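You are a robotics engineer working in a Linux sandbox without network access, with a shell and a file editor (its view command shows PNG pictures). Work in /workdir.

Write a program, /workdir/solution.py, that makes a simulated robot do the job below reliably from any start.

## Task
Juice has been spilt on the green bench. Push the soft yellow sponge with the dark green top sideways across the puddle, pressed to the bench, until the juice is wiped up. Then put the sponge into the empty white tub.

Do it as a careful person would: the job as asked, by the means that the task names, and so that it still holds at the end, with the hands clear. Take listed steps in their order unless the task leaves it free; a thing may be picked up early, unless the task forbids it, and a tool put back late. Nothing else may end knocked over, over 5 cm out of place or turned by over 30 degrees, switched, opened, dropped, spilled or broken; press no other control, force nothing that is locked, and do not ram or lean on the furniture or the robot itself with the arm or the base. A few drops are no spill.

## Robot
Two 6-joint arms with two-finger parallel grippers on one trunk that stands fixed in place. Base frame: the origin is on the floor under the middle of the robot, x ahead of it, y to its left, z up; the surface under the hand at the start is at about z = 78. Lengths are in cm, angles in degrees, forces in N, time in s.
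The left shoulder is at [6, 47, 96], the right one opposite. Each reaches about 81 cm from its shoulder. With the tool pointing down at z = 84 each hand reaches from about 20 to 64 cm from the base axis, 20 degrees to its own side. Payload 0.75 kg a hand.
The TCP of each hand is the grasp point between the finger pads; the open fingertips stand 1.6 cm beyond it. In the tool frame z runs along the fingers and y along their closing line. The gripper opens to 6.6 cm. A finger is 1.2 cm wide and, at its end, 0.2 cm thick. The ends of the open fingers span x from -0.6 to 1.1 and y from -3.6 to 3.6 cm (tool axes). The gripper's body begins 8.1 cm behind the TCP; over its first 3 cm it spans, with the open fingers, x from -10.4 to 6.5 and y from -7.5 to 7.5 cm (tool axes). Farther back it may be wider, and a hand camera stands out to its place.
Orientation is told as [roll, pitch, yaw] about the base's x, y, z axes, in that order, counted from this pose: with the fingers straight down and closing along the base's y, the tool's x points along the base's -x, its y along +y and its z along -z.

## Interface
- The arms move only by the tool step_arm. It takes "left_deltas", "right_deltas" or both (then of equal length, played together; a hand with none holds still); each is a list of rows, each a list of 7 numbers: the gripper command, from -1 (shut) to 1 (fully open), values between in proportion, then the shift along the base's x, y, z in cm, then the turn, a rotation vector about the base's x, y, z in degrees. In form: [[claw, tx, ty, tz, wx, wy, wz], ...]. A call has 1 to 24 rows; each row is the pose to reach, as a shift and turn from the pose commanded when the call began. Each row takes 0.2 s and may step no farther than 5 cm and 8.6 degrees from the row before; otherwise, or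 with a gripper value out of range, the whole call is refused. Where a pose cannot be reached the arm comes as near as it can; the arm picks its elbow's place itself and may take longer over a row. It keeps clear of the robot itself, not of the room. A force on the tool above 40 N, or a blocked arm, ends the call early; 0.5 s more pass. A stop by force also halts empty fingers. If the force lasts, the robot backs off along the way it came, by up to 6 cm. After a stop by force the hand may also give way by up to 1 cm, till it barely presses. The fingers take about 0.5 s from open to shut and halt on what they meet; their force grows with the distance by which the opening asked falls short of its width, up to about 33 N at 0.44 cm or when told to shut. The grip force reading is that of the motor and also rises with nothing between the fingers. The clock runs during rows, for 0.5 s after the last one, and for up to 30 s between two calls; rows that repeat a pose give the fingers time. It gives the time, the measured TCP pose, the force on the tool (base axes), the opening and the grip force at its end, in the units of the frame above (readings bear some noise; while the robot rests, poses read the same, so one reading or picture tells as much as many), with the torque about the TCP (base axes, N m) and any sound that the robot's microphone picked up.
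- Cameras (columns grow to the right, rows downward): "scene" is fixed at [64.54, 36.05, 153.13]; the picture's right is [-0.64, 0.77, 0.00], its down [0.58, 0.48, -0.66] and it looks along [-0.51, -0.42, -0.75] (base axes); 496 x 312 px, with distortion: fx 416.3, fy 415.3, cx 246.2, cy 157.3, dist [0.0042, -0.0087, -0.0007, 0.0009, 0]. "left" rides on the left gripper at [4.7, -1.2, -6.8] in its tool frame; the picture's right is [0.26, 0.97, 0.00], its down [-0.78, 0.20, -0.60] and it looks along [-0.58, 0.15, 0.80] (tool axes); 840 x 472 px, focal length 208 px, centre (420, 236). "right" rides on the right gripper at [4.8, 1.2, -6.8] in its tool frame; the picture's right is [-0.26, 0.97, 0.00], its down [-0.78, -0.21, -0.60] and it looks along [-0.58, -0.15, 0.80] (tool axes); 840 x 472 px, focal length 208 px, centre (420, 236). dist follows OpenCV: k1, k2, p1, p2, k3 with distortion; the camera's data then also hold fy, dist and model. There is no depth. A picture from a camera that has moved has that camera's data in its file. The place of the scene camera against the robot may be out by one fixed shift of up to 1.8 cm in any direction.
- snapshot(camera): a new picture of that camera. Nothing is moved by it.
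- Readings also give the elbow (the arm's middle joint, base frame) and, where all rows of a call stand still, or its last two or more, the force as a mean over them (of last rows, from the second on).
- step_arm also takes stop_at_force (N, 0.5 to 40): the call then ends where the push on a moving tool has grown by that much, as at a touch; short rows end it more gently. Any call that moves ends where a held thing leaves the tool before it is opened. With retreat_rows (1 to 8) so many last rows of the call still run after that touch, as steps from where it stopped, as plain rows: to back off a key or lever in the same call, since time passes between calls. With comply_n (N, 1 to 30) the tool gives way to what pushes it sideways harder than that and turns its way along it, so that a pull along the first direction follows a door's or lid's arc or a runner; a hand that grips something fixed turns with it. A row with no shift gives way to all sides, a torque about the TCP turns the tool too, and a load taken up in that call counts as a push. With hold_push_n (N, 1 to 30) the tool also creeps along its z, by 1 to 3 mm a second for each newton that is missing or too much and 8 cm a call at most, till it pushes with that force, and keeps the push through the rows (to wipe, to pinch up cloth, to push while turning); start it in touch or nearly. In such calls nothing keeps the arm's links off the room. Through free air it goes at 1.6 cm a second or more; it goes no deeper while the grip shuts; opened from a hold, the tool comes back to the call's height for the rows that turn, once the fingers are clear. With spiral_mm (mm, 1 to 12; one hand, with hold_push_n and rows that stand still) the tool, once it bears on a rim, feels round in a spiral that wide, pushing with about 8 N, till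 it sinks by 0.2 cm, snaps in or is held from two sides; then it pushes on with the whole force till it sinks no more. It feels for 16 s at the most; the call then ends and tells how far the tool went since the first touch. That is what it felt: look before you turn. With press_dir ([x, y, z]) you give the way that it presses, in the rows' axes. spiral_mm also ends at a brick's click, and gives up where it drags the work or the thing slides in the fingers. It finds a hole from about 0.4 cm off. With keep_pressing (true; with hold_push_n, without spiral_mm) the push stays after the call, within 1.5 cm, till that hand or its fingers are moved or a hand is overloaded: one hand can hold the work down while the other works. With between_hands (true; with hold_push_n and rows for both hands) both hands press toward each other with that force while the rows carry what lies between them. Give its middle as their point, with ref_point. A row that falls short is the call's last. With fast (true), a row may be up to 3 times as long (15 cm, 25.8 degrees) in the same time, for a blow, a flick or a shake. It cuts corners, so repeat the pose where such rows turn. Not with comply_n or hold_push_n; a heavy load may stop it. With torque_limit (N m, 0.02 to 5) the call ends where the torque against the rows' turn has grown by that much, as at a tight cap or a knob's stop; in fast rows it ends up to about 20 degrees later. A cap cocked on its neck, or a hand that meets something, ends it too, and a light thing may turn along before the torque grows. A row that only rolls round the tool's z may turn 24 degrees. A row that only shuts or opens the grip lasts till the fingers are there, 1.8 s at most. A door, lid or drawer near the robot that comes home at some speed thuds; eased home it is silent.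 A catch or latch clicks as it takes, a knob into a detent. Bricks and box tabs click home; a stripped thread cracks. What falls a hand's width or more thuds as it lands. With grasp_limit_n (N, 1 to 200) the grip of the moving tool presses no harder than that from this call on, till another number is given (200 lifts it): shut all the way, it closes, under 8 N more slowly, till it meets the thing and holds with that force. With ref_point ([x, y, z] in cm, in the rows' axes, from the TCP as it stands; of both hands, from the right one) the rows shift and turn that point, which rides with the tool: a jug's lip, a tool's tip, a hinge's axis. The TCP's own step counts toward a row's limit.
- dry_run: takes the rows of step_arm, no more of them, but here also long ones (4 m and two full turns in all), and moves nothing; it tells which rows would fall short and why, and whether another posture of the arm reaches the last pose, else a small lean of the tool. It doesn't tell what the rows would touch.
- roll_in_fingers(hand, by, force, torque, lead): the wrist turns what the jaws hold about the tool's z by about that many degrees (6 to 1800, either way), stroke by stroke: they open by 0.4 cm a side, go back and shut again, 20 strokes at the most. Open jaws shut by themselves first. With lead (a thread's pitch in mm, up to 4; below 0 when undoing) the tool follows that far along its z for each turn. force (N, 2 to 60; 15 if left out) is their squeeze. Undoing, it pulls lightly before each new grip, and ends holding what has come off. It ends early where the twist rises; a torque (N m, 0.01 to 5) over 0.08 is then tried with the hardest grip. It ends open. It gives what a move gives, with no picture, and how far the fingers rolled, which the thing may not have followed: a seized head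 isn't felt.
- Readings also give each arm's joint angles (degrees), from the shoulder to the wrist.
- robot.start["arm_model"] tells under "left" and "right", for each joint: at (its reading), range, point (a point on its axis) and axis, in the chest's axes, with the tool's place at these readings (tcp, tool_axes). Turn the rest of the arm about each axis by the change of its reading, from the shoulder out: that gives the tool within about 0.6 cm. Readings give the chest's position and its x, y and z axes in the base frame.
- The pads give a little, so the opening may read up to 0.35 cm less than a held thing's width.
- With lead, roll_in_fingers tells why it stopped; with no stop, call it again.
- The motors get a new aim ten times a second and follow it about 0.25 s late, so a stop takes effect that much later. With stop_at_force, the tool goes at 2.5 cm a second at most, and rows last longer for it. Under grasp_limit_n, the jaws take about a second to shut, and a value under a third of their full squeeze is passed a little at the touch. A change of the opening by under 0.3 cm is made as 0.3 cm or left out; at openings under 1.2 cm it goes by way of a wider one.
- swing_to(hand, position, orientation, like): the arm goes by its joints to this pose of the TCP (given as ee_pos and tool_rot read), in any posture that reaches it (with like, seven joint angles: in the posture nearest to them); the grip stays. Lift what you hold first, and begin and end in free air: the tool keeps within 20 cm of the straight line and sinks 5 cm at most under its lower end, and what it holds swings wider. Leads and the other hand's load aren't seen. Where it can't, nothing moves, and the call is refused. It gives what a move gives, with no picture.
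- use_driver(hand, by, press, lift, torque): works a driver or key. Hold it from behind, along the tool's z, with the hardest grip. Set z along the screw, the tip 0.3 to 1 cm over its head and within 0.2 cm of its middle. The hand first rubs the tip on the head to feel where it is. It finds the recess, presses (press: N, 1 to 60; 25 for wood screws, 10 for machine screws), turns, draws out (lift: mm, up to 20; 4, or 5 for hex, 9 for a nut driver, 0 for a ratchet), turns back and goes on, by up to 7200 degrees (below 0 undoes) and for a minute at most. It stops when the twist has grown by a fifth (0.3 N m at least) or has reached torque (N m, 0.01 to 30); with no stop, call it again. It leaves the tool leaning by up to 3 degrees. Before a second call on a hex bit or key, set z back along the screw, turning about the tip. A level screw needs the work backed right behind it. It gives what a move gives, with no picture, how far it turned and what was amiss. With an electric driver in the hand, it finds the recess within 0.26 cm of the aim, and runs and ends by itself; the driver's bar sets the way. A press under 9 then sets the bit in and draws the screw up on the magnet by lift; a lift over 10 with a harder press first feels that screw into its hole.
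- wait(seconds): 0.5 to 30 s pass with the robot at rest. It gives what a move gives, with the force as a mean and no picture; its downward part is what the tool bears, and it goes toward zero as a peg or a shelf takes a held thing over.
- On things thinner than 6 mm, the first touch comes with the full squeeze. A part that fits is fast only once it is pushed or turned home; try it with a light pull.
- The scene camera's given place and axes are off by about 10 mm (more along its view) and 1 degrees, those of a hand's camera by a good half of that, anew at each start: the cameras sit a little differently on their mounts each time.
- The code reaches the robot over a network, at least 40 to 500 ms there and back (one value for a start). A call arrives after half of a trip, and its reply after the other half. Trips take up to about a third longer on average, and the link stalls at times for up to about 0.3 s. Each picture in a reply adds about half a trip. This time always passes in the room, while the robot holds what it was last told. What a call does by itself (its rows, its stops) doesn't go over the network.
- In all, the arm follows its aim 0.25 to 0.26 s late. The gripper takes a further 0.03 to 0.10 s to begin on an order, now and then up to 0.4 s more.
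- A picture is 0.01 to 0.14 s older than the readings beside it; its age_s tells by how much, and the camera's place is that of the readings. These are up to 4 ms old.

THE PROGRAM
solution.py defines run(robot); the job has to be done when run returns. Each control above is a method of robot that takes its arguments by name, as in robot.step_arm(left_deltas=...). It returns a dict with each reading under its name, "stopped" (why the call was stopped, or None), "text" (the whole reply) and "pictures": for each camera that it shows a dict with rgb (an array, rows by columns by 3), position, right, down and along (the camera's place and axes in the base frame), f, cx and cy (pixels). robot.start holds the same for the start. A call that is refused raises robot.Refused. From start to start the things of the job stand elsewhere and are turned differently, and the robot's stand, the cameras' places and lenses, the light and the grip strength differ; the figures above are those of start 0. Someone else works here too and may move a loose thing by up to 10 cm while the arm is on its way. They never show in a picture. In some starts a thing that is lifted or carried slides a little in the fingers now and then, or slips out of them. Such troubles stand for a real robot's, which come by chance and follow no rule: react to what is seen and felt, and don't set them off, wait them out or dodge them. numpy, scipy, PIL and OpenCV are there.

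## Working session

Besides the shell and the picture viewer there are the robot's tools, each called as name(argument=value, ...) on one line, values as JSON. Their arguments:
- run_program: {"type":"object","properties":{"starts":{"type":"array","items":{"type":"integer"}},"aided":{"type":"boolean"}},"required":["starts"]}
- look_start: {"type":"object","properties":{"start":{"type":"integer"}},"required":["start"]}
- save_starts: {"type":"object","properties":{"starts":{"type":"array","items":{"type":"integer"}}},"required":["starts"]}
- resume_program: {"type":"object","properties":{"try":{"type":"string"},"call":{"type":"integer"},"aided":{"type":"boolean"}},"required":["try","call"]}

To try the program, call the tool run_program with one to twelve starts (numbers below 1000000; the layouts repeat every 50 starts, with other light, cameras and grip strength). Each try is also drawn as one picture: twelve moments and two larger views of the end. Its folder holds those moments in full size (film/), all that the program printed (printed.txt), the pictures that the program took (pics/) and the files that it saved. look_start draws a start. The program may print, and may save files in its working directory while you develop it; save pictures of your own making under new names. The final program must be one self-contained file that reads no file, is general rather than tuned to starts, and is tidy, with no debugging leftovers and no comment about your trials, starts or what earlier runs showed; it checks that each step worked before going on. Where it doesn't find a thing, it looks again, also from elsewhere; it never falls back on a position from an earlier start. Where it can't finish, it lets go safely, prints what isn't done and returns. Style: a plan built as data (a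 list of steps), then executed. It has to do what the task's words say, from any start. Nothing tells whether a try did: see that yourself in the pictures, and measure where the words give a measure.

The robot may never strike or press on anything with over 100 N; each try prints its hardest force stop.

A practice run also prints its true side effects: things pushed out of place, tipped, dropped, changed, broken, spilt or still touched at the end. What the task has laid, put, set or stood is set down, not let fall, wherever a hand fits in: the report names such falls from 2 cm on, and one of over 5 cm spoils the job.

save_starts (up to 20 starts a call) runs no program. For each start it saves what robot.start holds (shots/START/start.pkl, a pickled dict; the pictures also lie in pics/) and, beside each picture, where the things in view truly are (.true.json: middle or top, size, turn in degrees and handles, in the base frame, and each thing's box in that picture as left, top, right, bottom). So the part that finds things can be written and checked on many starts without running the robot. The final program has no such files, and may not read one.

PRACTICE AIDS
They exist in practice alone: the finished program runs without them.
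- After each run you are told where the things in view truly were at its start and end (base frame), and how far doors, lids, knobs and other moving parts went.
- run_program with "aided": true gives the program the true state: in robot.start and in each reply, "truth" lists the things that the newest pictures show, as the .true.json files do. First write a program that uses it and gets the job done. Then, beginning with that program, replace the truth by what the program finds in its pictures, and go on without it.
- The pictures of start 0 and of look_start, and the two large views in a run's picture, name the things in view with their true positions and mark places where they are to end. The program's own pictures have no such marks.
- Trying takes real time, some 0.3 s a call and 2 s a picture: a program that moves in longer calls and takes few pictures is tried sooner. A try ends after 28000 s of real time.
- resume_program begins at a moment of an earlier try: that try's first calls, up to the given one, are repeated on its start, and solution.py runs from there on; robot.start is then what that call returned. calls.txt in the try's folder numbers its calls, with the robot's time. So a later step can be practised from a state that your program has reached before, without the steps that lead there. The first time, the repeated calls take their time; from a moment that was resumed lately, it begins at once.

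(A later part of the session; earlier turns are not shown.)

```bash
cd /workdir && cat src/c_job.py
```

```text
# ---------------------------------------------------------------- the bench

class BenchMap:
    """Which parts of the bench have been seen to be free."""

    def __init__(self):
        self.bare = np.zeros(GRID.shape[:2], bool)
        self.spill = np.zeros_like(self.bare)
        self.distances = np.zeros(self.bare.shape)

    def add_view(self, view):
        camera, _ = view.camera()
        near = np.linalg.norm(GRID - camera[:2], axis=-1) < min(24, 1.4 * (camera[2] - BENCH_Z))
        veiled = grow(view.robot | view.green | view.yellow, 4)
        self.bare |= near & (view.from_above(view.bench) > 0.5)
        self.bare &= ~without_specks(near & (view.from_above(~view.bench & ~veiled) > 0.5))
        self.measure()

    def add_sponge(self, sponge):
        self.bare |= SPONGE.distance(GRID, sponge.xy, sponge.yaw) < 1.5
        self.measure()

    def add_spill(self, outline):
        cells = np.int32(np.round((outline - GRID[0, 0]) / CELL))[:, ::-1]
        self.spill |= grow(cv2.fillConvexPoly(np.zeros(self.spill.shape, np.uint8), cv2.convexHull(cells), 1), 3)
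        self.measure()

    def measure(self):
        taken = without_specks(~(self.bare | self.spill))
        self.distances = CELL * (distance_transform_edt(~taken) - distance_transform_edt(taken))

    def room(self, points):
        """How far the points are from anything in the way."""
        return cell_values(self.distances, points)

    def room_for_hand(self, points, yaw, opening):
        """The same for the sponge and the fingers' flanks, with the TCP at the points."""
        flank = opening / 2 + 3
        corners = [(along, across) for along in (-4.3, -2, 2, 4.3) for across in (-3, 0, 3)] + [(0, -flank), (0, flank)]
        offsets = np.array(corners) @ [heading(yaw), heading(yaw + 90)]
        return self.room(np.asarray(points)[..., None, :] + offsets).min(-1)

    def detour(self, start, goal):
        """The point by way of which a low carry keeps farthest from other things."""
        ways = (start + goal) / 2 + np.mgrid[-10:11:2, -10:11:2].reshape(2, -1).T
        paths = np.concatenate([np.linspace(start, ways, 12), np.linspace(ways, goal, 12)])
        steps = np.linalg.norm(np.diff(paths, axis=0), axis=-1)
        return ways[(steps * (1 + (7.5 - self.room(paths[1:])).clip(0) ** 2)).sum(0).argmin()]


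# ---------------------------------------------------------------- the job

SPONGE_TOP = BENCH_Z + SPONGE.top
HOVER_Z = SPONGE_TOP + FINGER_TIP + 2.2
TUB_FLOOR = 0.5
PRESS = 5.0                     # N on the bench while wiping
DROPS = 0.6                     # cm² of juice that count as wiped up
SETBACKS = 8


@dataclass(frozen=True)
class Grip:
    depth: float                # of the fingertips under the sponge's top
    opening: float
    force: float                # the least grip force that shows the sponge to be there


GRIPS = {"right": Grip(2.3, 3.6, 3.5), "left": Grip(1.5, 4.6, 2.0)}


class Job:
    def __init__(self, robot):
        self.robot = robot
        readings = dict(robot.start)
        self.hands = {side: Hand(robot, side, readings) for side in ("left", "right")}
        self.middle = np.array([self.hands["left"].shoulder[0] + 30, 0.0])
        self.bench = BenchMap()
        self.seen = {}          # the latest sighting of each shape
        self.juice = None       # outline points of what is still to be wiped
        self.site = None        # where the puddle lay
        self.held_at = None     # the hand's pose when it took the sponge off the bench

    # looking

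    def look(self, hand):
        view = hand.view()
        self.bench.add_view(view)
        return view

    def sight(self, hand, shape):
        view = hand.view()
        seen = view.find(shape)
        if seen and np.linalg.norm(seen.xy - view.tcp[:2]) < 8:
            hand.learn(seen)
        self.bench.add_view(view)
        if seen and shape is SPONGE:
            self.bench.add_sponge(seen)
        return seen

    def guesses(self, hand, spot, last=None):
        """Places to look at: the last known one, what each camera suggests, then all within reach."""
        if last:
            yield last.xy
        for camera in (hand.side, "scene", *(side for side in self.hands if side != hand.side)):
            found = spot(View(self.robot.snapshot(camera=camera)["pictures"][camera], self.hands.get(camera)))
            if found:
                yield found.xy
        for radius, azimuth in ((42, 45), (56, 55), (56, 35), (40, 20), (64, 48)):
            yield hand.shoulder[:2] + radius * heading(-np.sign(hand.shoulder[1]) * azimuth)

    def search(self, hand, name, guesses, spot):
        """Look at each guess from above, and follow up what shows there until it is right under the camera."""
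        beyond = False
        for guess in guesses:
            for _ in range(3):
                try:
                    hand.travel(hand.pose_to_see(guess))
                except OutOfReach:
                    beyond = True
                    break
                found = spot()
                if not found:
                    break
                if np.linalg.norm(found.xy - guess) < 3 and found.whole:
                    return found
                guess = found.xy
        raise (OutOfReach if beyond else Trouble)(f"the {name} was not found")

    def locate(self, hand, shape):
        guesses = self.guesses(hand, lambda view: view.find(shape), self.seen.get(shape))
        self.seen[shape] = self.search(hand, shape.name, guesses, lambda: self.sight(hand, shape))

    def find_sponge(self, hand):
        self.locate(hand, SPONGE)

    def find_tub(self, hand):
        self.locate(hand, TUB)

    def survey_middle(self, hand):
        hand.travel(hand.pose_to_see(self.middle))
        self.look(hand)

    def find_juice(self, hand):
        if self.site is None:
            puddle = self.search(hand, "puddle", self.guesses(hand, View.puddle), lambda: self.look(hand).puddle())
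            self.site, self.juice = puddle.xy, puddle.outline
            self.bench.add_spill(puddle.outline)
        else:
            self.juice = self.juice_left(hand)

    def juice_left(self, hand):
        """The outline points of the juice that still lies around the puddle's place, or None."""
        hand.travel(hand.pose_to_see(self.site))
        sponge = self.seen[SPONGE]
        patches = [patch for patch in hand.view().juice()
                   if np.linalg.norm(patch.xy - self.site) < 14 and self.bench.room([patch.xy])[0] > 0
                   and SPONGE.distance(patch.xy, sponge.xy, sponge.yaw) > 2]
        print("DBG left", [(patch.xy.round(1), round(patch.area, 2)) for patch in patches])
        if sum(patch.area for patch in patches) < DROPS:
            return None
        for patch in patches:
            self.bench.add_spill(patch.outline)
        return np.concatenate([patch.outline for patch in patches])

    def check_dry(self, hand):
        self.juice = self.juice_left(hand)
        if self.juice is not None:
            raise Trouble("some juice is left")

    # handling the sponge

    def holds(self, hand):
        return hand.opening < FULL_OPENING and hand.read("gripper_force") > GRIPS[hand.side].force

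    def check_held(self, hand):
        if not self.holds(hand):
            raise Trouble(f"the sponge is not in the {hand.side} hand")

    def hover_over_sponge(self, hand):
        """Come close over the sponge and follow it until it lies still."""
        for _ in range(6):
            before = self.seen[SPONGE]
            pose = hand.pose_along(before.xy, HOVER_Z, before.yaw)
            if pose is None:
                raise OutOfReach(f"the sponge is too far for the {hand.side} hand")
            hand.travel(pose, 0.7)
            seen = self.sight(hand, SPONGE)
            if not seen:
                break
            self.seen[SPONGE] = seen
            if seen.agrees(before, 0.5, 4):
                return make_pose(seen.xy, HOVER_Z, pose[3] + wrap(seen.yaw - pose[3], 180), pose[4])
        raise Trouble("the sponge did not stay under the hand")

    def take_sponge(self, hand):
        """The sponge only just fits the jaws: one finger goes down beside it and nudges it under the other."""
        grip, hover = GRIPS[hand.side], self.hover_over_sponge(hand)
        across = heading(hover[3] + 90)
        side = max((-1, 1), key=lambda side: self.bench.room([hover[:2] + side * 7 * across])[0])

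        def finger_at(gap, depth, roll):
            pose = make_pose(hover[:2] + side * (SPONGE.width / 2 + gap) * across, SPONGE_TOP - depth,
                             hover[3], hover[4], -side * roll)
            pose[:3] -= tool_axes(pose) @ [0, side * FULL_OPENING / 2, FINGER_TIP]
            return pose

        hand.go(finger_at(0.7, -1.2, 15), 0.5)
        hand.go(finger_at(0.7, 1.0, 15), 0.45, step=0.8)
        hand.follow([finger_at(-0.3, 1.0, 15), finger_at(-0.5, 1.0, 8), finger_at(-0.7, 1.2, 0)], step=0.4)
        hand.go(finger_at(-0.7, grip.depth, 0), 0.35, step=0.5)
        seen, here = hand.view().find(SPONGE), hand.pose
        print("DBG entry", here.round(2), seen and ((seen.xy - here[:2]) @ np.array([heading(here[3]), across]).T).round(2), seen)
        hand.set_opening(grip.opening)
        self.check_held(hand)
        self.held_at = hand.pose
        hand.go(at_height(self.held_at, self.held_at[2] + 3))
        self.check_held(hand)

    def carry_low(self, hand, pose):
        """Take the sponge to a pose on the bench, by a way on which it could not fall far."""
        start, goal = (at_height(end, self.held_at[2] + 3) for end in (hand.pose, pose))
        way = (start + goal) / 2
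        way[:2] = self.bench.detour(start[:2], goal[:2])
        hand.go(goal, 1.0, step=2.0, via=[start, way])
        self.check_held(hand)

    def strokes(self, hand):
        """Poses for strokes to and fro across the juice, lane by lane, that stop short of other things."""
        yaw = hand.azimuth(self.juice.mean(0))
        axes = np.array([heading(yaw), heading(yaw + 90)])
        low, high = (self.juice @ axes.T).min(0), (self.juice @ axes.T).max(0)
        centre, spread = (low + high) / 2, max(1.0, (high[0] - low[0]) / 2 - 1.8)
        lanes = centre[0] + np.r_[0, np.linspace(spread, -spread, 1 + int(np.ceil(spread / 2.5)))]
        along = np.arange(low[1] - 5.5, high[1] + 5.6, CELL)
        ends = []
        for lane in lanes:
            line = np.c_[np.full(len(along), lane), along] @ axes
            room = self.bench.room_for_hand(line, yaw, hand.opening)
            best = np.argmax(np.minimum(room, 1.0) - 0.01 * np.abs(along - centre[1]))
            stops = np.r_[-1, np.flatnonzero(room < min(0.7, room[best] - 0.5)), len(line)]
            ends.append(line[[stops[stops < best].max() + 1, stops[stops > best].min() - 1]])
        run_up = np.abs(ends[0] @ axes[1] - centre[1])
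        way = 1 if run_up[0] > run_up[1] - 1 else -1
        points = np.concatenate([pair[::way * (-1) ** number] for number, pair in enumerate(ends)])
        for lean in LEANS:
            poses = [make_pose(point, self.held_at[2], yaw, lean) for point in points]
            if all(hand.reaches(pose) for pose in poses):
                break
        return poses

    def wipe(self, hand):
        if self.juice is None:
            return
        self.carry_low(hand, self.strokes(hand)[0])
        self.look(hand)
        poses = self.strokes(hand)
        print("DBG strokes", np.round(poses, 1))
        hand.go(poses[0], 1.0, step=0.8)
        push = dict(hold_push_n=PRESS, press_dir=[0, 0, -1])
        hand.send([np.zeros(6)] * 6, **push)
        height = hand.pose[2]
        hand.follow([at_height(pose, height) for pose in poses[1:]], step=1.0, **push)
        self.check_held(hand)
        hand.go(at_height(hand.pose, self.held_at[2] + 3))

    def hand_over_pose(self, hand):
        """Where to set the sponge down so that the other hand can take it upright and with room to spare."""
        other = next(each for each in self.hands.values() if each is not hand)
        spots = GRID[::2, ::2].reshape(-1, 2)
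        spots = spots[(self.bench.room(spots) > 2.5) & (np.linalg.norm(spots - self.middle, axis=1) < 16)]
        options = []
        for yaw in range(0, 180, 15):
            for xy, room in zip(spots, self.bench.room_for_hand(spots, yaw, FULL_OPENING)):
                mine = hand.pose_along(xy, self.held_at[2] + 3, yaw, [self.held_at[4]]) if room > 0 else None
                theirs = None if mine is None else other.pose_along(xy, HOVER_Z, yaw, LEANS[:13:2], spare=1.0)
                if theirs is not None:
                    twist = abs(theirs[3] - other.azimuth(xy))
                    hiding = max(0, 11 - np.linalg.norm(xy - self.site))
                    options.append((min(room, 3.0) - 0.06 * theirs[4] - 0.005 * twist - 0.2 * hiding, mine))
        if not options:
            raise Trouble("there is no free place that both hands reach")
        print("DBG relay", max(options, key=lambda option: option[0]))
        return max(options, key=lambda option: option[0])[1]

    def set_down(self, hand, pose):
        self.carry_low(hand, pose)
        hand.go(at_height(pose, self.held_at[2] + 0.2), 0.6, step=0.8)
        self.let_go(hand)

    def hand_over(self, hand):
        self.set_down(hand, self.hand_over_pose(hand))

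    def let_go(self, hand):
        hand.set_opening(FULL_OPENING)
        here = hand.pose
        self.seen[SPONGE] = Sighting(here[:2], here[3], 0.0, hand.tilt, hand.rise)
        hand.go(at_height(here, max(here[2] + 4, TRAVEL_Z)), 2.0, step=1.0)

    def put_in_tub(self, hand):
        """Hold the sponge over the tub until that is seen to stand still, then lower it in."""
        over = self.held_at[2] + TUB.top + 1.8
        hand.go(at_height(hand.pose, over))
        for _ in range(6):
            before = self.seen[TUB]
            pose = hand.pose_along(before.xy, over, before.yaw, LEANS[LEANS > self.held_at[4] - 3])
            if pose is None:
                raise Trouble("the tub is out of reach")
            hand.go(make_pose(pose[:2] - 3 * heading(pose[3]), *pose[2:]), 1.0, step=2.0)
            self.check_held(hand)
            seen = hand.view().find(TUB)
            print("DBG tub", before, seen)
            if not seen:
                break
            self.seen[TUB] = seen
            if seen.agrees(before, 0.8, 6):
                break
        hand.go(pose, 0.5, step=1.0)
        hand.go(at_height(pose, self.held_at[2] + TUB_FLOOR + 0.7), 0.5, step=0.8)
        self.check_held(hand)
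        self.let_go(hand)

    def check_in_tub(self, hand):
        self.locate(hand, TUB)
        tub, sponge = self.seen[TUB], hand.view().find(SPONGE)
        print("DBG end", tub, sponge)
        if not sponge or TUB.distance(sponge.xy, tub.xy, tub.yaw) > -3.5:
            raise Trouble("the sponge does not lie in the tub")

    def park(self, hand):
        yaw = -40 * np.sign(hand.shoulder[1])
        hand.travel(make_pose(hand.shoulder[:2] + 33 * heading(yaw), LOOK_Z + 2, yaw), 2.5)

    def free_hands(self):
        """Set down whatever is held, and lift the hands clear."""
        for hand in self.hands.values():
            try:
                if self.holds(hand):
                    self.set_down(hand, self.held_at)
            except Trouble as trouble:
                print(f"While setting the sponge down, {trouble}.")
            try:
                if hand.opening < FULL_OPENING or hand.pose[2] < HOVER_Z - 1:
                    self.let_go(hand)
            except Trouble as trouble:
                print(f"While letting go, {trouble}.")


@dataclass(frozen=True)
class Step:
    name: str
    action: object
    hand: str
    again_from: str             # the step to go back to if this one fails


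PLAN = [
    Step("clear the left hand", Job.park, "left", "clear the left hand"),
    Step("find the sponge", Job.find_sponge, "right", "find the sponge"),
    Step("look for free bench", Job.survey_middle, "right", "look for free bench"),
    Step("find the juice", Job.find_juice, "right", "find the juice"),
    Step("take the sponge", Job.take_sponge, "right", "find the sponge"),
    Step("wipe the juice up", Job.wipe, "right", "find the sponge"),
    Step("set the sponge down between the arms", Job.hand_over, "right", "find the sponge"),
    Step("check that the bench is dry", Job.check_dry, "right", "find the sponge"),
    Step("clear the right hand", Job.park, "right", "clear the right hand"),
    Step("find the tub", Job.find_tub, "left", "find the tub"),
    Step("find the sponge again", Job.find_sponge, "left", "find the sponge again"),
    Step("take the sponge over", Job.take_sponge, "left", "find the sponge again"),
    Step("put the sponge into the tub", Job.put_in_tub, "left", "find the tub"),
    Step("check that the sponge is in the tub", Job.check_in_tub, "left", "find the tub"),
    Step("withdraw", Job.park, "left", "withdraw"),
]


def run(robot):
    job, names = Job(robot), [step.name for step in PLAN]
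    number = setbacks = 0
    while number < len(PLAN):
        step = PLAN[number]
        try:
            print("DBG step", step.name)
            step.action(job, job.hands[step.hand])
            number += 1
        except Trouble as trouble:
            print(f"Could not {step.name}: {trouble}.")
            job.free_hands()
            setbacks += 1
            if setbacks > SETBACKS:
                print("Giving up. Not done: " + "; ".join(names[number:]) + ".")
                return
            number = 0 if isinstance(trouble, OutOfReach) else names.index(step.again_from)
    print("The juice is wiped up and the sponge is in the tub.")
```

```bash
cd /workdir && cat src/a_see.py
```

```text
"""Wipe the spilt juice up with the sponge, then put the sponge into the white tub.

The right hand takes the sponge, wipes, and sets it down where both arms reach.
The left hand takes it from there to the tub. Lengths are in cm, angles in degrees.
"""
from contextlib import suppress
from dataclasses import dataclass

import cv2
import numpy as np
from scipy.ndimage import distance_transform_edt, map_coordinates
from scipy.optimize import least_squares
from scipy.spatial.transform import Rotation

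BENCH_Z = 78.0
CELL = 0.5                      # raster over the part of the bench that the arms can work on
GRID = np.stack(np.meshgrid(np.arange(12, 72, CELL), np.arange(-56, 56, CELL), indexing="ij"), -1)

FINGER_TIP = 1.6                # how far the fingertips stand beyond the TCP
FULL_OPENING = 6.6
TOOL_DOWN = np.diag([-1.0, 1.0, -1.0])


class Trouble(Exception):
    """A step did not work."""


class OutOfReach(Trouble):
    """The hand cannot get to the thing."""


# ---------------------------------------------------------------- geometry

def unit(vector):
    return vector / np.linalg.norm(vector)


def heading(yaw):
    return np.array([np.cos(np.radians(yaw)), np.sin(np.radians(yaw))])


def bearing(vector):
    return np.degrees(np.arctan2(vector[1], vector[0]))


def wrap(angle, period=360.0):
    return (angle + period / 2) % period - period / 2


def turn(rotation_vector):
    return Rotation.from_rotvec(rotation_vector, degrees=True).as_matrix()


def turn_between(first, second):
    return Rotation.from_matrix(second @ first.T).as_rotvec(degrees=True)


def make_pose(xy, z, yaw, lean=0.0, roll=0.0):
    """A hand pose. Lean tips the fingers toward the yaw's heading, roll about that heading."""
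    return np.array([xy[0], xy[1], z, yaw, lean, roll], float)


def at_height(pose, z):
    return make_pose(pose[:2], z, *pose[3:])


def tool_axes(pose):
    return Rotation.from_euler("ZXY", [pose[3], pose[5], -pose[4]], degrees=True).as_matrix() @ TOOL_DOWN


def cell_values(raster, points):
    """The values of a raster on GRID at bench points."""
    index = (np.asarray(points) - GRID[0, 0]) / CELL
    return map_coordinates(raster, [index[..., 0], index[..., 1]], order=1)


@dataclass(frozen=True)
class Shape:
    """A thing whose outline from above is a rounded rectangle."""
    name: str
    length: float
    width: float
    corner: float
    top: float                  # height of the outline over the bench
    skirt: float                # how far the outline's colour reaches down the sides

    def distance(self, points, xy, yaw):
        """Signed distance of points from the outline, below 0 inside."""
        axes = np.array([heading(yaw), heading(yaw + 90)])
        over = np.abs((points - xy) @ axes.T) - [self.length / 2 - self.corner, self.width / 2 - self.corner]
        return np.linalg.norm(over.clip(0), axis=-1) + over.max(-1).clip(None, 0) - self.corner


SPONGE = Shape("sponge", 9.4, 6.4, 0.8, 3.2, 0.2)
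TUB = Shape("white tub", 16.6, 12.55, 2.6, 5.45, 0.6)


@dataclass
class Sighting:
    """Where a thing was seen, and what its outline tells about the hand that saw it."""
    xy: np.ndarray
    yaw: float
    coverage: float             # share of the outline that was seen
    tilt: np.ndarray
    rise: float

    @property
    def whole(self):
        return self.coverage > 0.55

    def agrees(self, other, distance, angle):
        return np.linalg.norm(self.xy - other.xy) < distance and abs(wrap(self.yaw - other.yaw, 180)) < angle


# ---------------------------------------------------------------- seeing

def grow(mask, pixels):
    return cv2.dilate(np.uint8(mask), np.ones((2 * pixels + 1,) * 2, np.uint8)) > 0


def without_specks(mask):
    return cv2.morphologyEx(np.uint8(mask), cv2.MORPH_OPEN, np.ones((3, 3), np.uint8)) > 0


def contours(mask):
    return [c[:, 0] for c in cv2.findContours(np.uint8(mask), cv2.RETR_EXTERNAL, cv2.CHAIN_APPROX_NONE)[0]]


class View:
    """One picture, sorted into colours that are judged against the bench's own."""

    def __init__(self, picture, hand=None):
        self.hand = hand
        self.focal = np.array([picture["f"], picture.get("fy", picture["f"])])
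        self.centre = np.array([picture["cx"], picture["cy"]])
        self.position = np.array(picture["position"], float)
        self.axes = np.array([picture["right"], picture["down"], picture["along"]]).T
        if hand:
            self.tcp, self.tool = hand.read_tool()
        smooth = cv2.GaussianBlur(np.float32(picture["rgb"]) / 255, (0, 0), 0.8)
        hue, self.saturation, self.value = cv2.split(cv2.cvtColor(smooth, cv2.COLOR_RGB2HSV))
        teal = (hue > 150) & (hue < 185) & (self.saturation > 0.4) & (self.value > 0.15)
        bench_hue, bench_value = (np.median(hue[teal]), np.median(self.value[teal])) if teal.any() else (169, 0.4)
        light = self.value / bench_value
        coloured = self.saturation * light > 0.12
        self.robot = ~coloured & (light < 1.1)
        self.black = ~coloured & (light < 0.62)
        self.bench = coloured & (hue > bench_hue - 19) & (hue < bench_hue + 14) & (light < 1.9)
        self.green = without_specks(coloured & (hue > bench_hue - 54) & (hue <= bench_hue - 19))
        self.yellow = coloured & (hue >= 43) & (hue < 75) & (self.saturation > 0.3)
        self.orange = (hue > 15) & (hue < 43) & (self.saturation > 0.25) & (light > 0.6)
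        self.white = (self.saturation < 0.27) & (light > 1.2) & ~self.bench

    def camera(self, tilt=None, rise=None):
        """The camera's true place and axes, given the errors of the hand that carries it."""
        if not self.hand:
            return self.position, self.axes
        error = self.hand.error(self.tcp, tilt)
        arm = self.position + self.tool @ self.hand.mount - self.tcp
        return self.tcp + [0, 0, self.hand.rise if rise is None else rise] + error @ arm, error @ self.axes

    def on_plane(self, pixels, height, tilt=None, rise=None):
        """Where the pixels' rays meet the plane at this height over the bench, and how far off."""
        position, axes = self.camera(tilt, rise)
        rays = np.c_[(pixels - self.centre) / self.focal, np.ones(len(pixels))] @ axes.T
        depth = (BENCH_Z + height - position[2]) / np.minimum(rays[:, 2], -1e-3)
        return position[:2] + depth[:, None] * rays[:, :2], depth

    def from_above(self, mask, height=0.0):
        """A mask redrawn on GRID, as if all of it lay at this height over the bench."""
        position, axes = self.camera()
        local = (np.dstack([GRID, np.full(GRID.shape[:2], BENCH_Z + height)]) - position) @ axes
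        pixels = np.float32(self.centre + self.focal * local[..., :2] / np.maximum(local[..., 2:], 1e-3))
        pixels[local[..., 2] < 1] = -9
        return cv2.remap(np.float32(mask), pixels.clip(-9, 9999), None, cv2.INTER_LINEAR)

    def find(self, shape):
        """The sponge or the tub: matched roughly from above, then fitted to its edge."""
        if shape is SPONGE:
            body, beside = self.green, self.bench | self.yellow | self.white
        else:
            body, beside = self.white, self.bench
        evidence = self.from_above(body, shape.top) - self.from_above(beside & ~body, shape.top)
        rough = self.match(evidence, shape)
        if rough is None:
            return None
        usable = grow(without_specks(beside & ~body), 3) & ~grow(without_specks(self.black), 3)
        usable[:2] = usable[-2:] = usable[:, :2] = usable[:, -2:] = False
        edge = np.concatenate(contours(body))
        return self.fit(edge[usable[edge[:, 1], edge[:, 0]]], shape, *rough)

    @staticmethod
    def match(evidence, shape):
        """The place and yaw at which the evidence is for the thing inside its outline, against it around."""
        span = int(np.hypot(shape.length, shape.width) / 2 / CELL) + 4
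        offsets = CELL * (np.indices((2 * span + 1,) * 2).transpose(1, 2, 0) - span)
        best, rough = 0.2, None
        for yaw in range(0, 180, 9):
            distance = shape.distance(offsets, np.zeros(2), yaw)
            inside, around = distance < -0.2, (distance > 0.4) & (distance < 2.0)
            scores = []
            for zone, sign in ((inside, 1), (around, -1)):
                vote = sign * evidence
                scores.append(cv2.filter2D(np.where(vote > 0, vote, 2 * vote), -1, np.float32(zone / zone.sum()),
                                           borderType=cv2.BORDER_CONSTANT))
            score = np.minimum((scores[0] + scores[1]) / 2, 2 * np.minimum(*scores))
            if score.max() > best:
                best, rough = score.max(), (GRID.reshape(-1, 2)[score.argmax()], float(yaw))
        return rough

    def fit(self, edge, shape, xy, yaw):
        """Fit the outline to edge pixels; its known size also tells the hand's tilt and height."""
        known = np.r_[self.hand.tilt, self.hand.rise] if self.hand else np.zeros(3)
        doubt = self.hand.doubt if self.hand else np.ones(3)

        def misses(guess, pixels):
            layers = []
            for height in (shape.top, shape.top - shape.skirt):
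                points, depth = self.on_plane(pixels, height, guess[3:5], guess[5])
                layers.append(shape.distance(points, guess[:2], guess[2]) * self.focal[0] / depth)
            return np.minimum(*layers) + 0.5

        def cost(guess, pixels, scale):
            miss = misses(guess, pixels)
            tempered = np.sign(miss) * scale * np.sqrt(np.log1p((miss / scale) ** 2))
            return np.r_[tempered * np.sqrt(60 / len(pixels)), (guess[3:] - known) / doubt]

        guess = np.r_[xy, yaw, known]
        for gate, scale in ((1.5, 4.0), (0.6, 1.2)):
            points, _ = self.on_plane(edge, shape.top, guess[3:5], guess[5])
            near = edge[np.abs(shape.distance(points, guess[:2], guess[2])) < gate]
            if len(near) < 25:
                return None
            guess = least_squares(cost, guess, args=(near[::1 + len(near) // 250], scale), max_nfev=25).x
        points, _ = self.on_plane(near[np.abs(misses(guess, near)) < 2], shape.top, guess[3:5], guess[5])
        coverage = len(np.unique(bearing((points - guess[:2]).T) // 10)) / 36
        if coverage < 0.33:
            return None
        return Sighting(guess[:2], guess[2], coverage, guess[3:5], guess[5])

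    def juice(self):
        """Outlines on the bench of the orange patches, largest first, each with whether it is evenly lit."""
        patches = []
        for contour in contours(cv2.morphologyEx(np.uint8(self.orange), cv2.MORPH_CLOSE, np.ones((5, 5), np.uint8))):
            outline, _ = self.on_plane(contour, 0.1)
            if len(contour) < 6 or (outline < GRID[0, 0]).any() or (outline > GRID[-1, -1]).any():
                continue
            filled = cv2.fillPoly(np.zeros(self.orange.shape, np.uint8), [contour], 1)
            core = (cv2.erode(filled, np.ones((3, 3), np.uint8)) > 0) & (self.saturation > 0.4)
            low, middle, high = np.percentile(self.value[core], [10, 50, 90]) if core.any() else (0, 1, 1)
            hidden = grow(filled, 3) & self.black
            whole = not hidden.any() and not (filled[[0, -1]].any() or filled[:, [0, -1]].any())
            patches.append(Patch(outline, cv2.contourArea(np.float32(outline)), high - low < 0.27 * middle, whole))
        return sorted(patches, key=lambda patch: -patch.area)

    def puddle(self):
        return next((patch for patch in self.juice() if patch.smooth and patch.area > 5), None)

    def mount_shift(self):
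        """How far the camera sits from its given place, told by the open fingertips, or None."""
        corners = np.array([[0.6, side * FULL_OPENING / 2, FINGER_TIP] for side in (-1, 1)])

        def project(points, shift):
            local = ((np.asarray(points) - shift) @ self.tool.T + self.tcp - self.position) @ self.axes
            return self.centre + self.focal * local[:, :2] / local[:, 2:]

        seen = []
        for corner in corners:
            rim = [0.3, 0.7 * np.sign(corner[1]), -1]
            tip, on_end, on_rim = project([corner, corner - [1, 0, 0], corner + rim], np.zeros(3))
            end, rim = unit(on_end - tip), unit(on_rim - tip)
            window = cv2.circle(np.zeros(self.black.shape, np.uint8), tuple(int(c) for c in tip), 60, 1, -1)
            blobs = contours(without_specks(window & self.black))
            if not blobs:
                return None
            finger = max(blobs, key=cv2.contourArea)
            tip = finger[np.argmin(finger @ (end + rim))]
            lines = [self.dark_edge(tip, end, -rim, np.arange(2, 12)), self.dark_edge(tip, rim, -end, np.arange(4, 26))]
            seen.append(np.linalg.lstsq(*map(np.array, zip(*lines)), rcond=None)[0])
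        result = least_squares(lambda shift: (project(corners, shift) - seen).ravel(), np.zeros(3))
        return result.x if np.abs(result.fun).max() < 2 and np.abs(result.x).max() < 2 else None

    def dark_edge(self, start, along, outward, steps):
        """The line (normal, offset) at which a finger's edge gives way to the lighter background."""
        across = np.arange(-6, 6.1, 0.5)
        for _ in range(2):
            normal = np.array([-along[1], along[0]])
            normal *= np.sign(normal @ outward)
            samples = start + steps[:, None, None] * along + across[None, :, None] * normal
            rising = np.diff(map_coordinates(self.value, [samples[..., 1], samples[..., 0]], order=1))
            weight = (rising - 0.6 * rising.max(1, keepdims=True)).clip(0) + 1e-9
            offsets = weight @ (across[1:] - 0.25) / weight.sum(1)
            slope, offset = np.polyfit(steps, offsets, 1) if len(steps) > 15 else (0, np.median(offsets))
            start, along = start + offset * normal, unit(along + slope * normal)
        return normal, normal @ start


@dataclass
class Patch:
    """An orange patch on the bench."""
    outline: np.ndarray
    area: float
    smooth: bool                # evenly lit, as a liquid is and wood is not
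    whole: bool                 # not cut by the picture's border or a finger

    @property
    def xy(self):
        return (self.outline.min(0) + self.outline.max(0)) / 2
```

run_program(starts=[0,1,13,3], aided=true)

```text
start 0: the program ran to its end; ended at 284 s after 203 calls; force stops 0; side effects: none; picture: runs/009_start0/film.png
truly, at the start (base frame, cm): sponge middle [36.5, -14.4, 79.6]; spare tub middle [35.2, 17.9, 80.7], turned 39.0 degrees; rubber stamp middle [54.0, -20.0, 81.9], turned -90.0 degrees; ink pad middle [54.6, -34.0, 78.9], turned 90.0 degrees; ink pad lid middle [62.0, -34.0, 79.5], turned to 180.0 degrees (shut 0.0, open 180.0); hinge lug middle [55.8, 26.1, 80.1], turned -62.0 degrees; hinge lug middle [58.1, 22.4, 80.3], turned -43.0 degrees; hinge lug middle [57.9, 18.1, 79.2], turned -18.0 degrees; hinge lug middle [56.0, 29.5, 80.0], turned 118.0 degrees; hinge lug middle [58.4, 21.5, 79.4], turned 1.0 degrees; hinge lug middle [59.0, 17.7, 79.5], turned 93.0 degrees; hinge lug middle [59.0, 18.1, 79.8], turned 178.0 degrees; turquoise parts tub middle [59.7, 25.8, 81.7], turned 82.0 degrees; hinge lug middle [59.7, 19.7, 79.8], turned 20.0 degrees; hinge lug middle [58.9, 22.6, 78.6], turned 169.0 degrees; hinge lug middle [55.6, 31.7, 79.9], turned -76.0 degrees
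truly, at the end (base frame, cm): sponge middle [37.1, -12.3, 79.6]; spare tub middle [35.2, 17.9, 80.7], turned 39.0 degrees; rubber stamp middle [54.0, -20.0, 81.9], turned -90.0 degrees; ink pad middle [54.6, -34.0, 78.9], turned 90.0 degrees; white paper scrap middle [59.5, 9.5, 78.1], its own corners [[63.5, 8.6, 78.0], [61.4, 13.1, 78.0], [55.5, 10.4, 78.0], [57.6, 5.9, 78.0]], 100% lying open; ink pad lid middle [62.0, -34.0, 79.5], turned to 180.0 degrees (shut 0.0, open 180.0); hinge lug middle [58.1, 22.4, 80.3], turned -43.0 degrees; turquoise parts tub middle [59.7, 25.8, 81.7], turned 82.0 degrees; hinge lug middle [58.4, 21.5, 79.4], turned 1.0 degrees; hinge lug middle [57.9, 18.1, 79.2], turned -18.0 degrees; hinge lug middle [58.4, 25.8, 79.2], turned -86.0 degrees; hinge lug middle [58.9, 22.6, 78.6], turned 169.0 degrees; hinge lug middle [58.8, 24.7, 79.6], turned -165.0 degrees; hinge lug middle [59.4, 25.1, 79.2], turned -164.0 degrees; hinge lug middle [58.6, 33.5, 78.5], turned -130.0 degrees; hinge lug middle [59.0, 17.7, 79.5], turned 93.0 degrees
truly, parts that move: ink pad lid turns from 0 (shut) to 180 (open) degrees: 180 at the start, 180 to 180 on the way, 180 at the end

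start 1: the program ran to its end; ended at 270 s after 200 calls; force stops 0; side effects: none; picture: runs/009_start1/film.png
truly, at the start (base frame, cm): sponge middle [41.4, -21.3, 79.6]; spare tub middle [36.4, 27.6, 80.7], turned -106.0 degrees; hinge lug middle [54.2, 19.4, 79.8], turned 56.0 degrees; hinge lug middle [54.8, 25.5, 79.2], turned 116.0 degrees; hinge lug middle [54.2, 21.0, 79.4], turned -39.0 degrees; hinge lug middle [55.8, 26.1, 80.1], turned -62.0 degrees; hinge lug middle [54.7, 27.3, 78.6], turned -112.0 degrees; hinge lug middle [54.2, 30.0, 79.7], turned 165.0 degrees; hinge lug middle [55.7, 22.9, 79.2], turned 125.0 degrees; hinge lug middle [56.0, 29.5, 80.0], turned 118.0 degrees; hinge lug middle [55.8, 20.7, 79.2], turned 178.0 degrees; hinge lug middle [58.1, 22.5, 80.3], turned -43.0 degrees; hinge lug middle [56.8, 25.2, 78.5], turned -178.0 degrees; hinge lug middle [56.5, 28.0, 78.6], turned 100.0 degrees; turquoise parts tub middle [59.7, 25.8, 81.7], turned 82.0 degrees; hinge lug middle [58.4, 21.6, 79.4], turned 1.0 degrees
truly, at the end (base frame, cm): sponge middle [41.6, -16.9, 79.6]; spare tub middle [36.4, 27.6, 80.7], turned -106.0 degrees; rubber stamp middle [54.0, -20.0, 81.9], turned -90.0 degrees; ink pad middle [54.6, -34.0, 78.9], turned 90.0 degrees; ink pad lid middle [62.0, -34.0, 79.5], turned to 180.0 degrees (shut 0.0, open 180.0); hinge lug middle [54.8, 25.5, 79.2], turned 116.0 degrees; hinge lug middle [54.2, 19.4, 79.8], turned 56.0 degrees; hinge lug middle [54.2, 21.0, 79.4], turned -39.0 degrees; hinge lug middle [54.7, 27.3, 78.6], turned -112.0 degrees; hinge lug middle [55.8, 26.1, 80.1], turned -62.0 degrees; hinge lug middle [54.2, 30.0, 79.7], turned 165.0 degrees; white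 paper scrap middle [59.5, 9.5, 78.1], its own corners [[63.5, 8.6, 78.0], [61.4, 13.2, 78.0], [55.5, 10.4, 78.0], [57.6, 5.9, 78.0]], 100% lying open; hinge lug middle [56.0, 29.5, 80.0], turned 118.0 degrees; hinge lug middle [55.7, 22.9, 79.2], turned 125.0 degrees; hinge lug middle [55.6, 31.7, 79.9], turned -76.0 degrees; hinge lug middle [56.5, 28.0, 78.6], turned 100.0 degrees
truly, parts that move: ink pad lid turns from 0 (shut) to 180 (open) degrees: 180 at the start, 180 to 180 on the way, 180 at the end

start 13: the program ran to its end; ended at 174 s after 132 calls; force stops 0; side effects: none; picture: runs/009_start13/film.png
truly, at the start (base frame, cm): sponge middle [32.0, -7.5, 79.6]; spare tub middle [34.3, 19.5, 80.7], turned -69.0 degrees; rubber stamp middle [54.0, -20.0, 81.9], turned -90.0 degrees; ink pad middle [54.6, -34.0, 78.9], turned 90.0 degrees; white paper scrap middle [59.5, 9.5, 78.1], its own corners [[63.5, 8.6, 78.0], [61.4, 13.1, 78.0], [55.5, 10.4, 78.0], [57.6, 5.9, 78.0]], 100% lying open; hinge lug middle [59.0, 17.7, 79.5], turned 93.0 degrees; hinge lug middle [57.9, 18.1, 79.2], turned -18.0 degrees; ink pad lid middle [62.0, -34.0, 79.5], turned to 180.0 degrees (shut 0.0, open 180.0); hinge lug middle [60.6, 17.3, 79.7], turned 99.0 degrees; hinge lug middle [58.1, 22.4, 80.3], turned -43.0 degrees; hinge lug middle [59.0, 18.1, 79.8], turned 178.0 degrees; hinge lug middle [58.4, 21.5, 79.4], turned 1.0 degrees; turquoise parts tub middle [59.7, 25.8, 81.7], turned 82.0 degrees
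truly, at the end (base frame, cm): sponge middle [33.8, -7.2, 81.3]; spare tub middle [34.3, 19.5, 80.7], turned -69.0 degrees; rubber stamp middle [54.0, -20.0, 81.9], turned -90.0 degrees; white paper scrap middle [59.5, 9.5, 78.1], its own corners [[63.5, 8.6, 78.0], [61.4, 13.1, 78.0], [55.5, 10.4, 78.0], [57.6, 5.9, 78.0]], 100% lying open; ink pad middle [54.6, -34.0, 78.9], turned 90.0 degrees; ink pad lid middle [62.0, -34.0, 79.5], turned to 180.0 degrees (shut 0.0, open 180.0); white paper scrap middle [67.8, 12.8, 78.1], its own corners [[70.4, 10.8, 78.0], [68.6, 16.0, 78.0], [65.2, 14.8, 78.0], [67.0, 9.6, 78.0]], 100% lying open; blue divider board middle [75.8, -6.2, 78.7], turned 85.0 degrees; turquoise parts tub middle [59.7, 25.8, 81.7], turned 82.0 degrees; blue divider board middle [78.5, -5.5, 78.4], turned 92.0 degrees; inspection sheet middle [78.5, -13.5, 78.9], its own corners [[95.7, -19.2, 78.4], [89.6, 0.9, 79.0], [61.2, -7.8, 79.0], [67.4, -27.8, 78.0]], 100% lying open
truly, parts that move: ink pad lid turns from 0 (shut) to 180 (open) degrees: 180 at the start, 180 to 180 on the way, 180 at the end

start 3: the program ran to its end; ended at 228 s after 156 calls; force stops 0; side effects: sponge was laid on the spill, not wiped over it; picture: runs/009_start3/film.png
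truly, at the start (base frame, cm): sponge middle [32.5, -23.6, 79.6]; spare tub middle [35.2, 18.0, 80.7], turned 163.0 degrees; rubber stamp middle [54.0, -20.0, 81.9], turned -90.0 degrees; ink pad middle [54.6, -34.0, 78.9], turned 90.0 degrees; hinge lug middle [55.8, 26.1, 80.1], turned -62.0 degrees; ink pad lid middle [62.0, -34.0, 79.5], turned to 180.0 degrees (shut 0.0, open 180.0); hinge lug middle [59.0, 17.7, 79.5], turned 93.0 degrees; hinge lug middle [58.1, 22.4, 80.3], turned -43.0 degrees; hinge lug middle [58.4, 21.5, 79.4], turned 1.0 degrees; hinge lug middle [56.8, 25.2, 78.5], turned -178.0 degrees; hinge lug middle [59.0, 18.1, 79.8], turned 178.0 degrees; hinge lug middle [56.0, 29.5, 80.0], turned 118.0 degrees; hinge lug middle [59.7, 19.7, 79.8], turned 20.0 degrees; hinge lug middle [56.5, 28.0, 78.6], turned 100.0 degrees; hinge lug middle [58.9, 22.6, 78.6], turned 169.0 degrees; turquoise parts tub middle [59.7, 25.8, 81.7], turned 82.0 degrees
truly, at the end (base frame, cm): sponge middle [32.2, -23.9, 79.6]; spare tub middle [35.2, 18.0, 80.7], turned 163.0 degrees; rubber stamp middle [54.0, -20.0, 81.9], turned -90.0 degrees; ink pad middle [54.6, -34.0, 78.9], turned 90.0 degrees; hinge lug middle [56.8, 25.2, 78.5], turned -178.0 degrees; ink pad lid middle [62.0, -34.0, 79.5], turned to 180.0 degrees (shut 0.0, open 180.0); hinge lug middle [58.1, 22.4, 80.3], turned -43.0 degrees; turquoise parts tub middle [59.7, 25.8, 81.7], turned 82.0 degrees; hinge lug middle [58.4, 21.5, 79.4], turned 1.0 degrees; hinge lug middle [59.1, 30.8, 79.8], turned -39.0 degrees; hinge lug middle [58.4, 25.8, 79.2], turned -86.0 degrees; hinge lug middle [58.9, 22.6, 78.6], turned 169.0 degrees; hinge lug middle [58.8, 24.7, 79.6], turned -165.0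 degrees; hinge lug middle [59.4, 25.1, 79.2], turned -164.0 degrees; hinge lug middle [58.6, 33.5, 78.5], turned -130.0 degrees; hinge lug middle [59.7, 19.7, 79.8], turned 20.0 degrees
truly, parts that move: ink pad lid turns from 0 (shut) to 180 (open) degrees: 180 at the start, 180 to 180 on the way, 180 at the end
```

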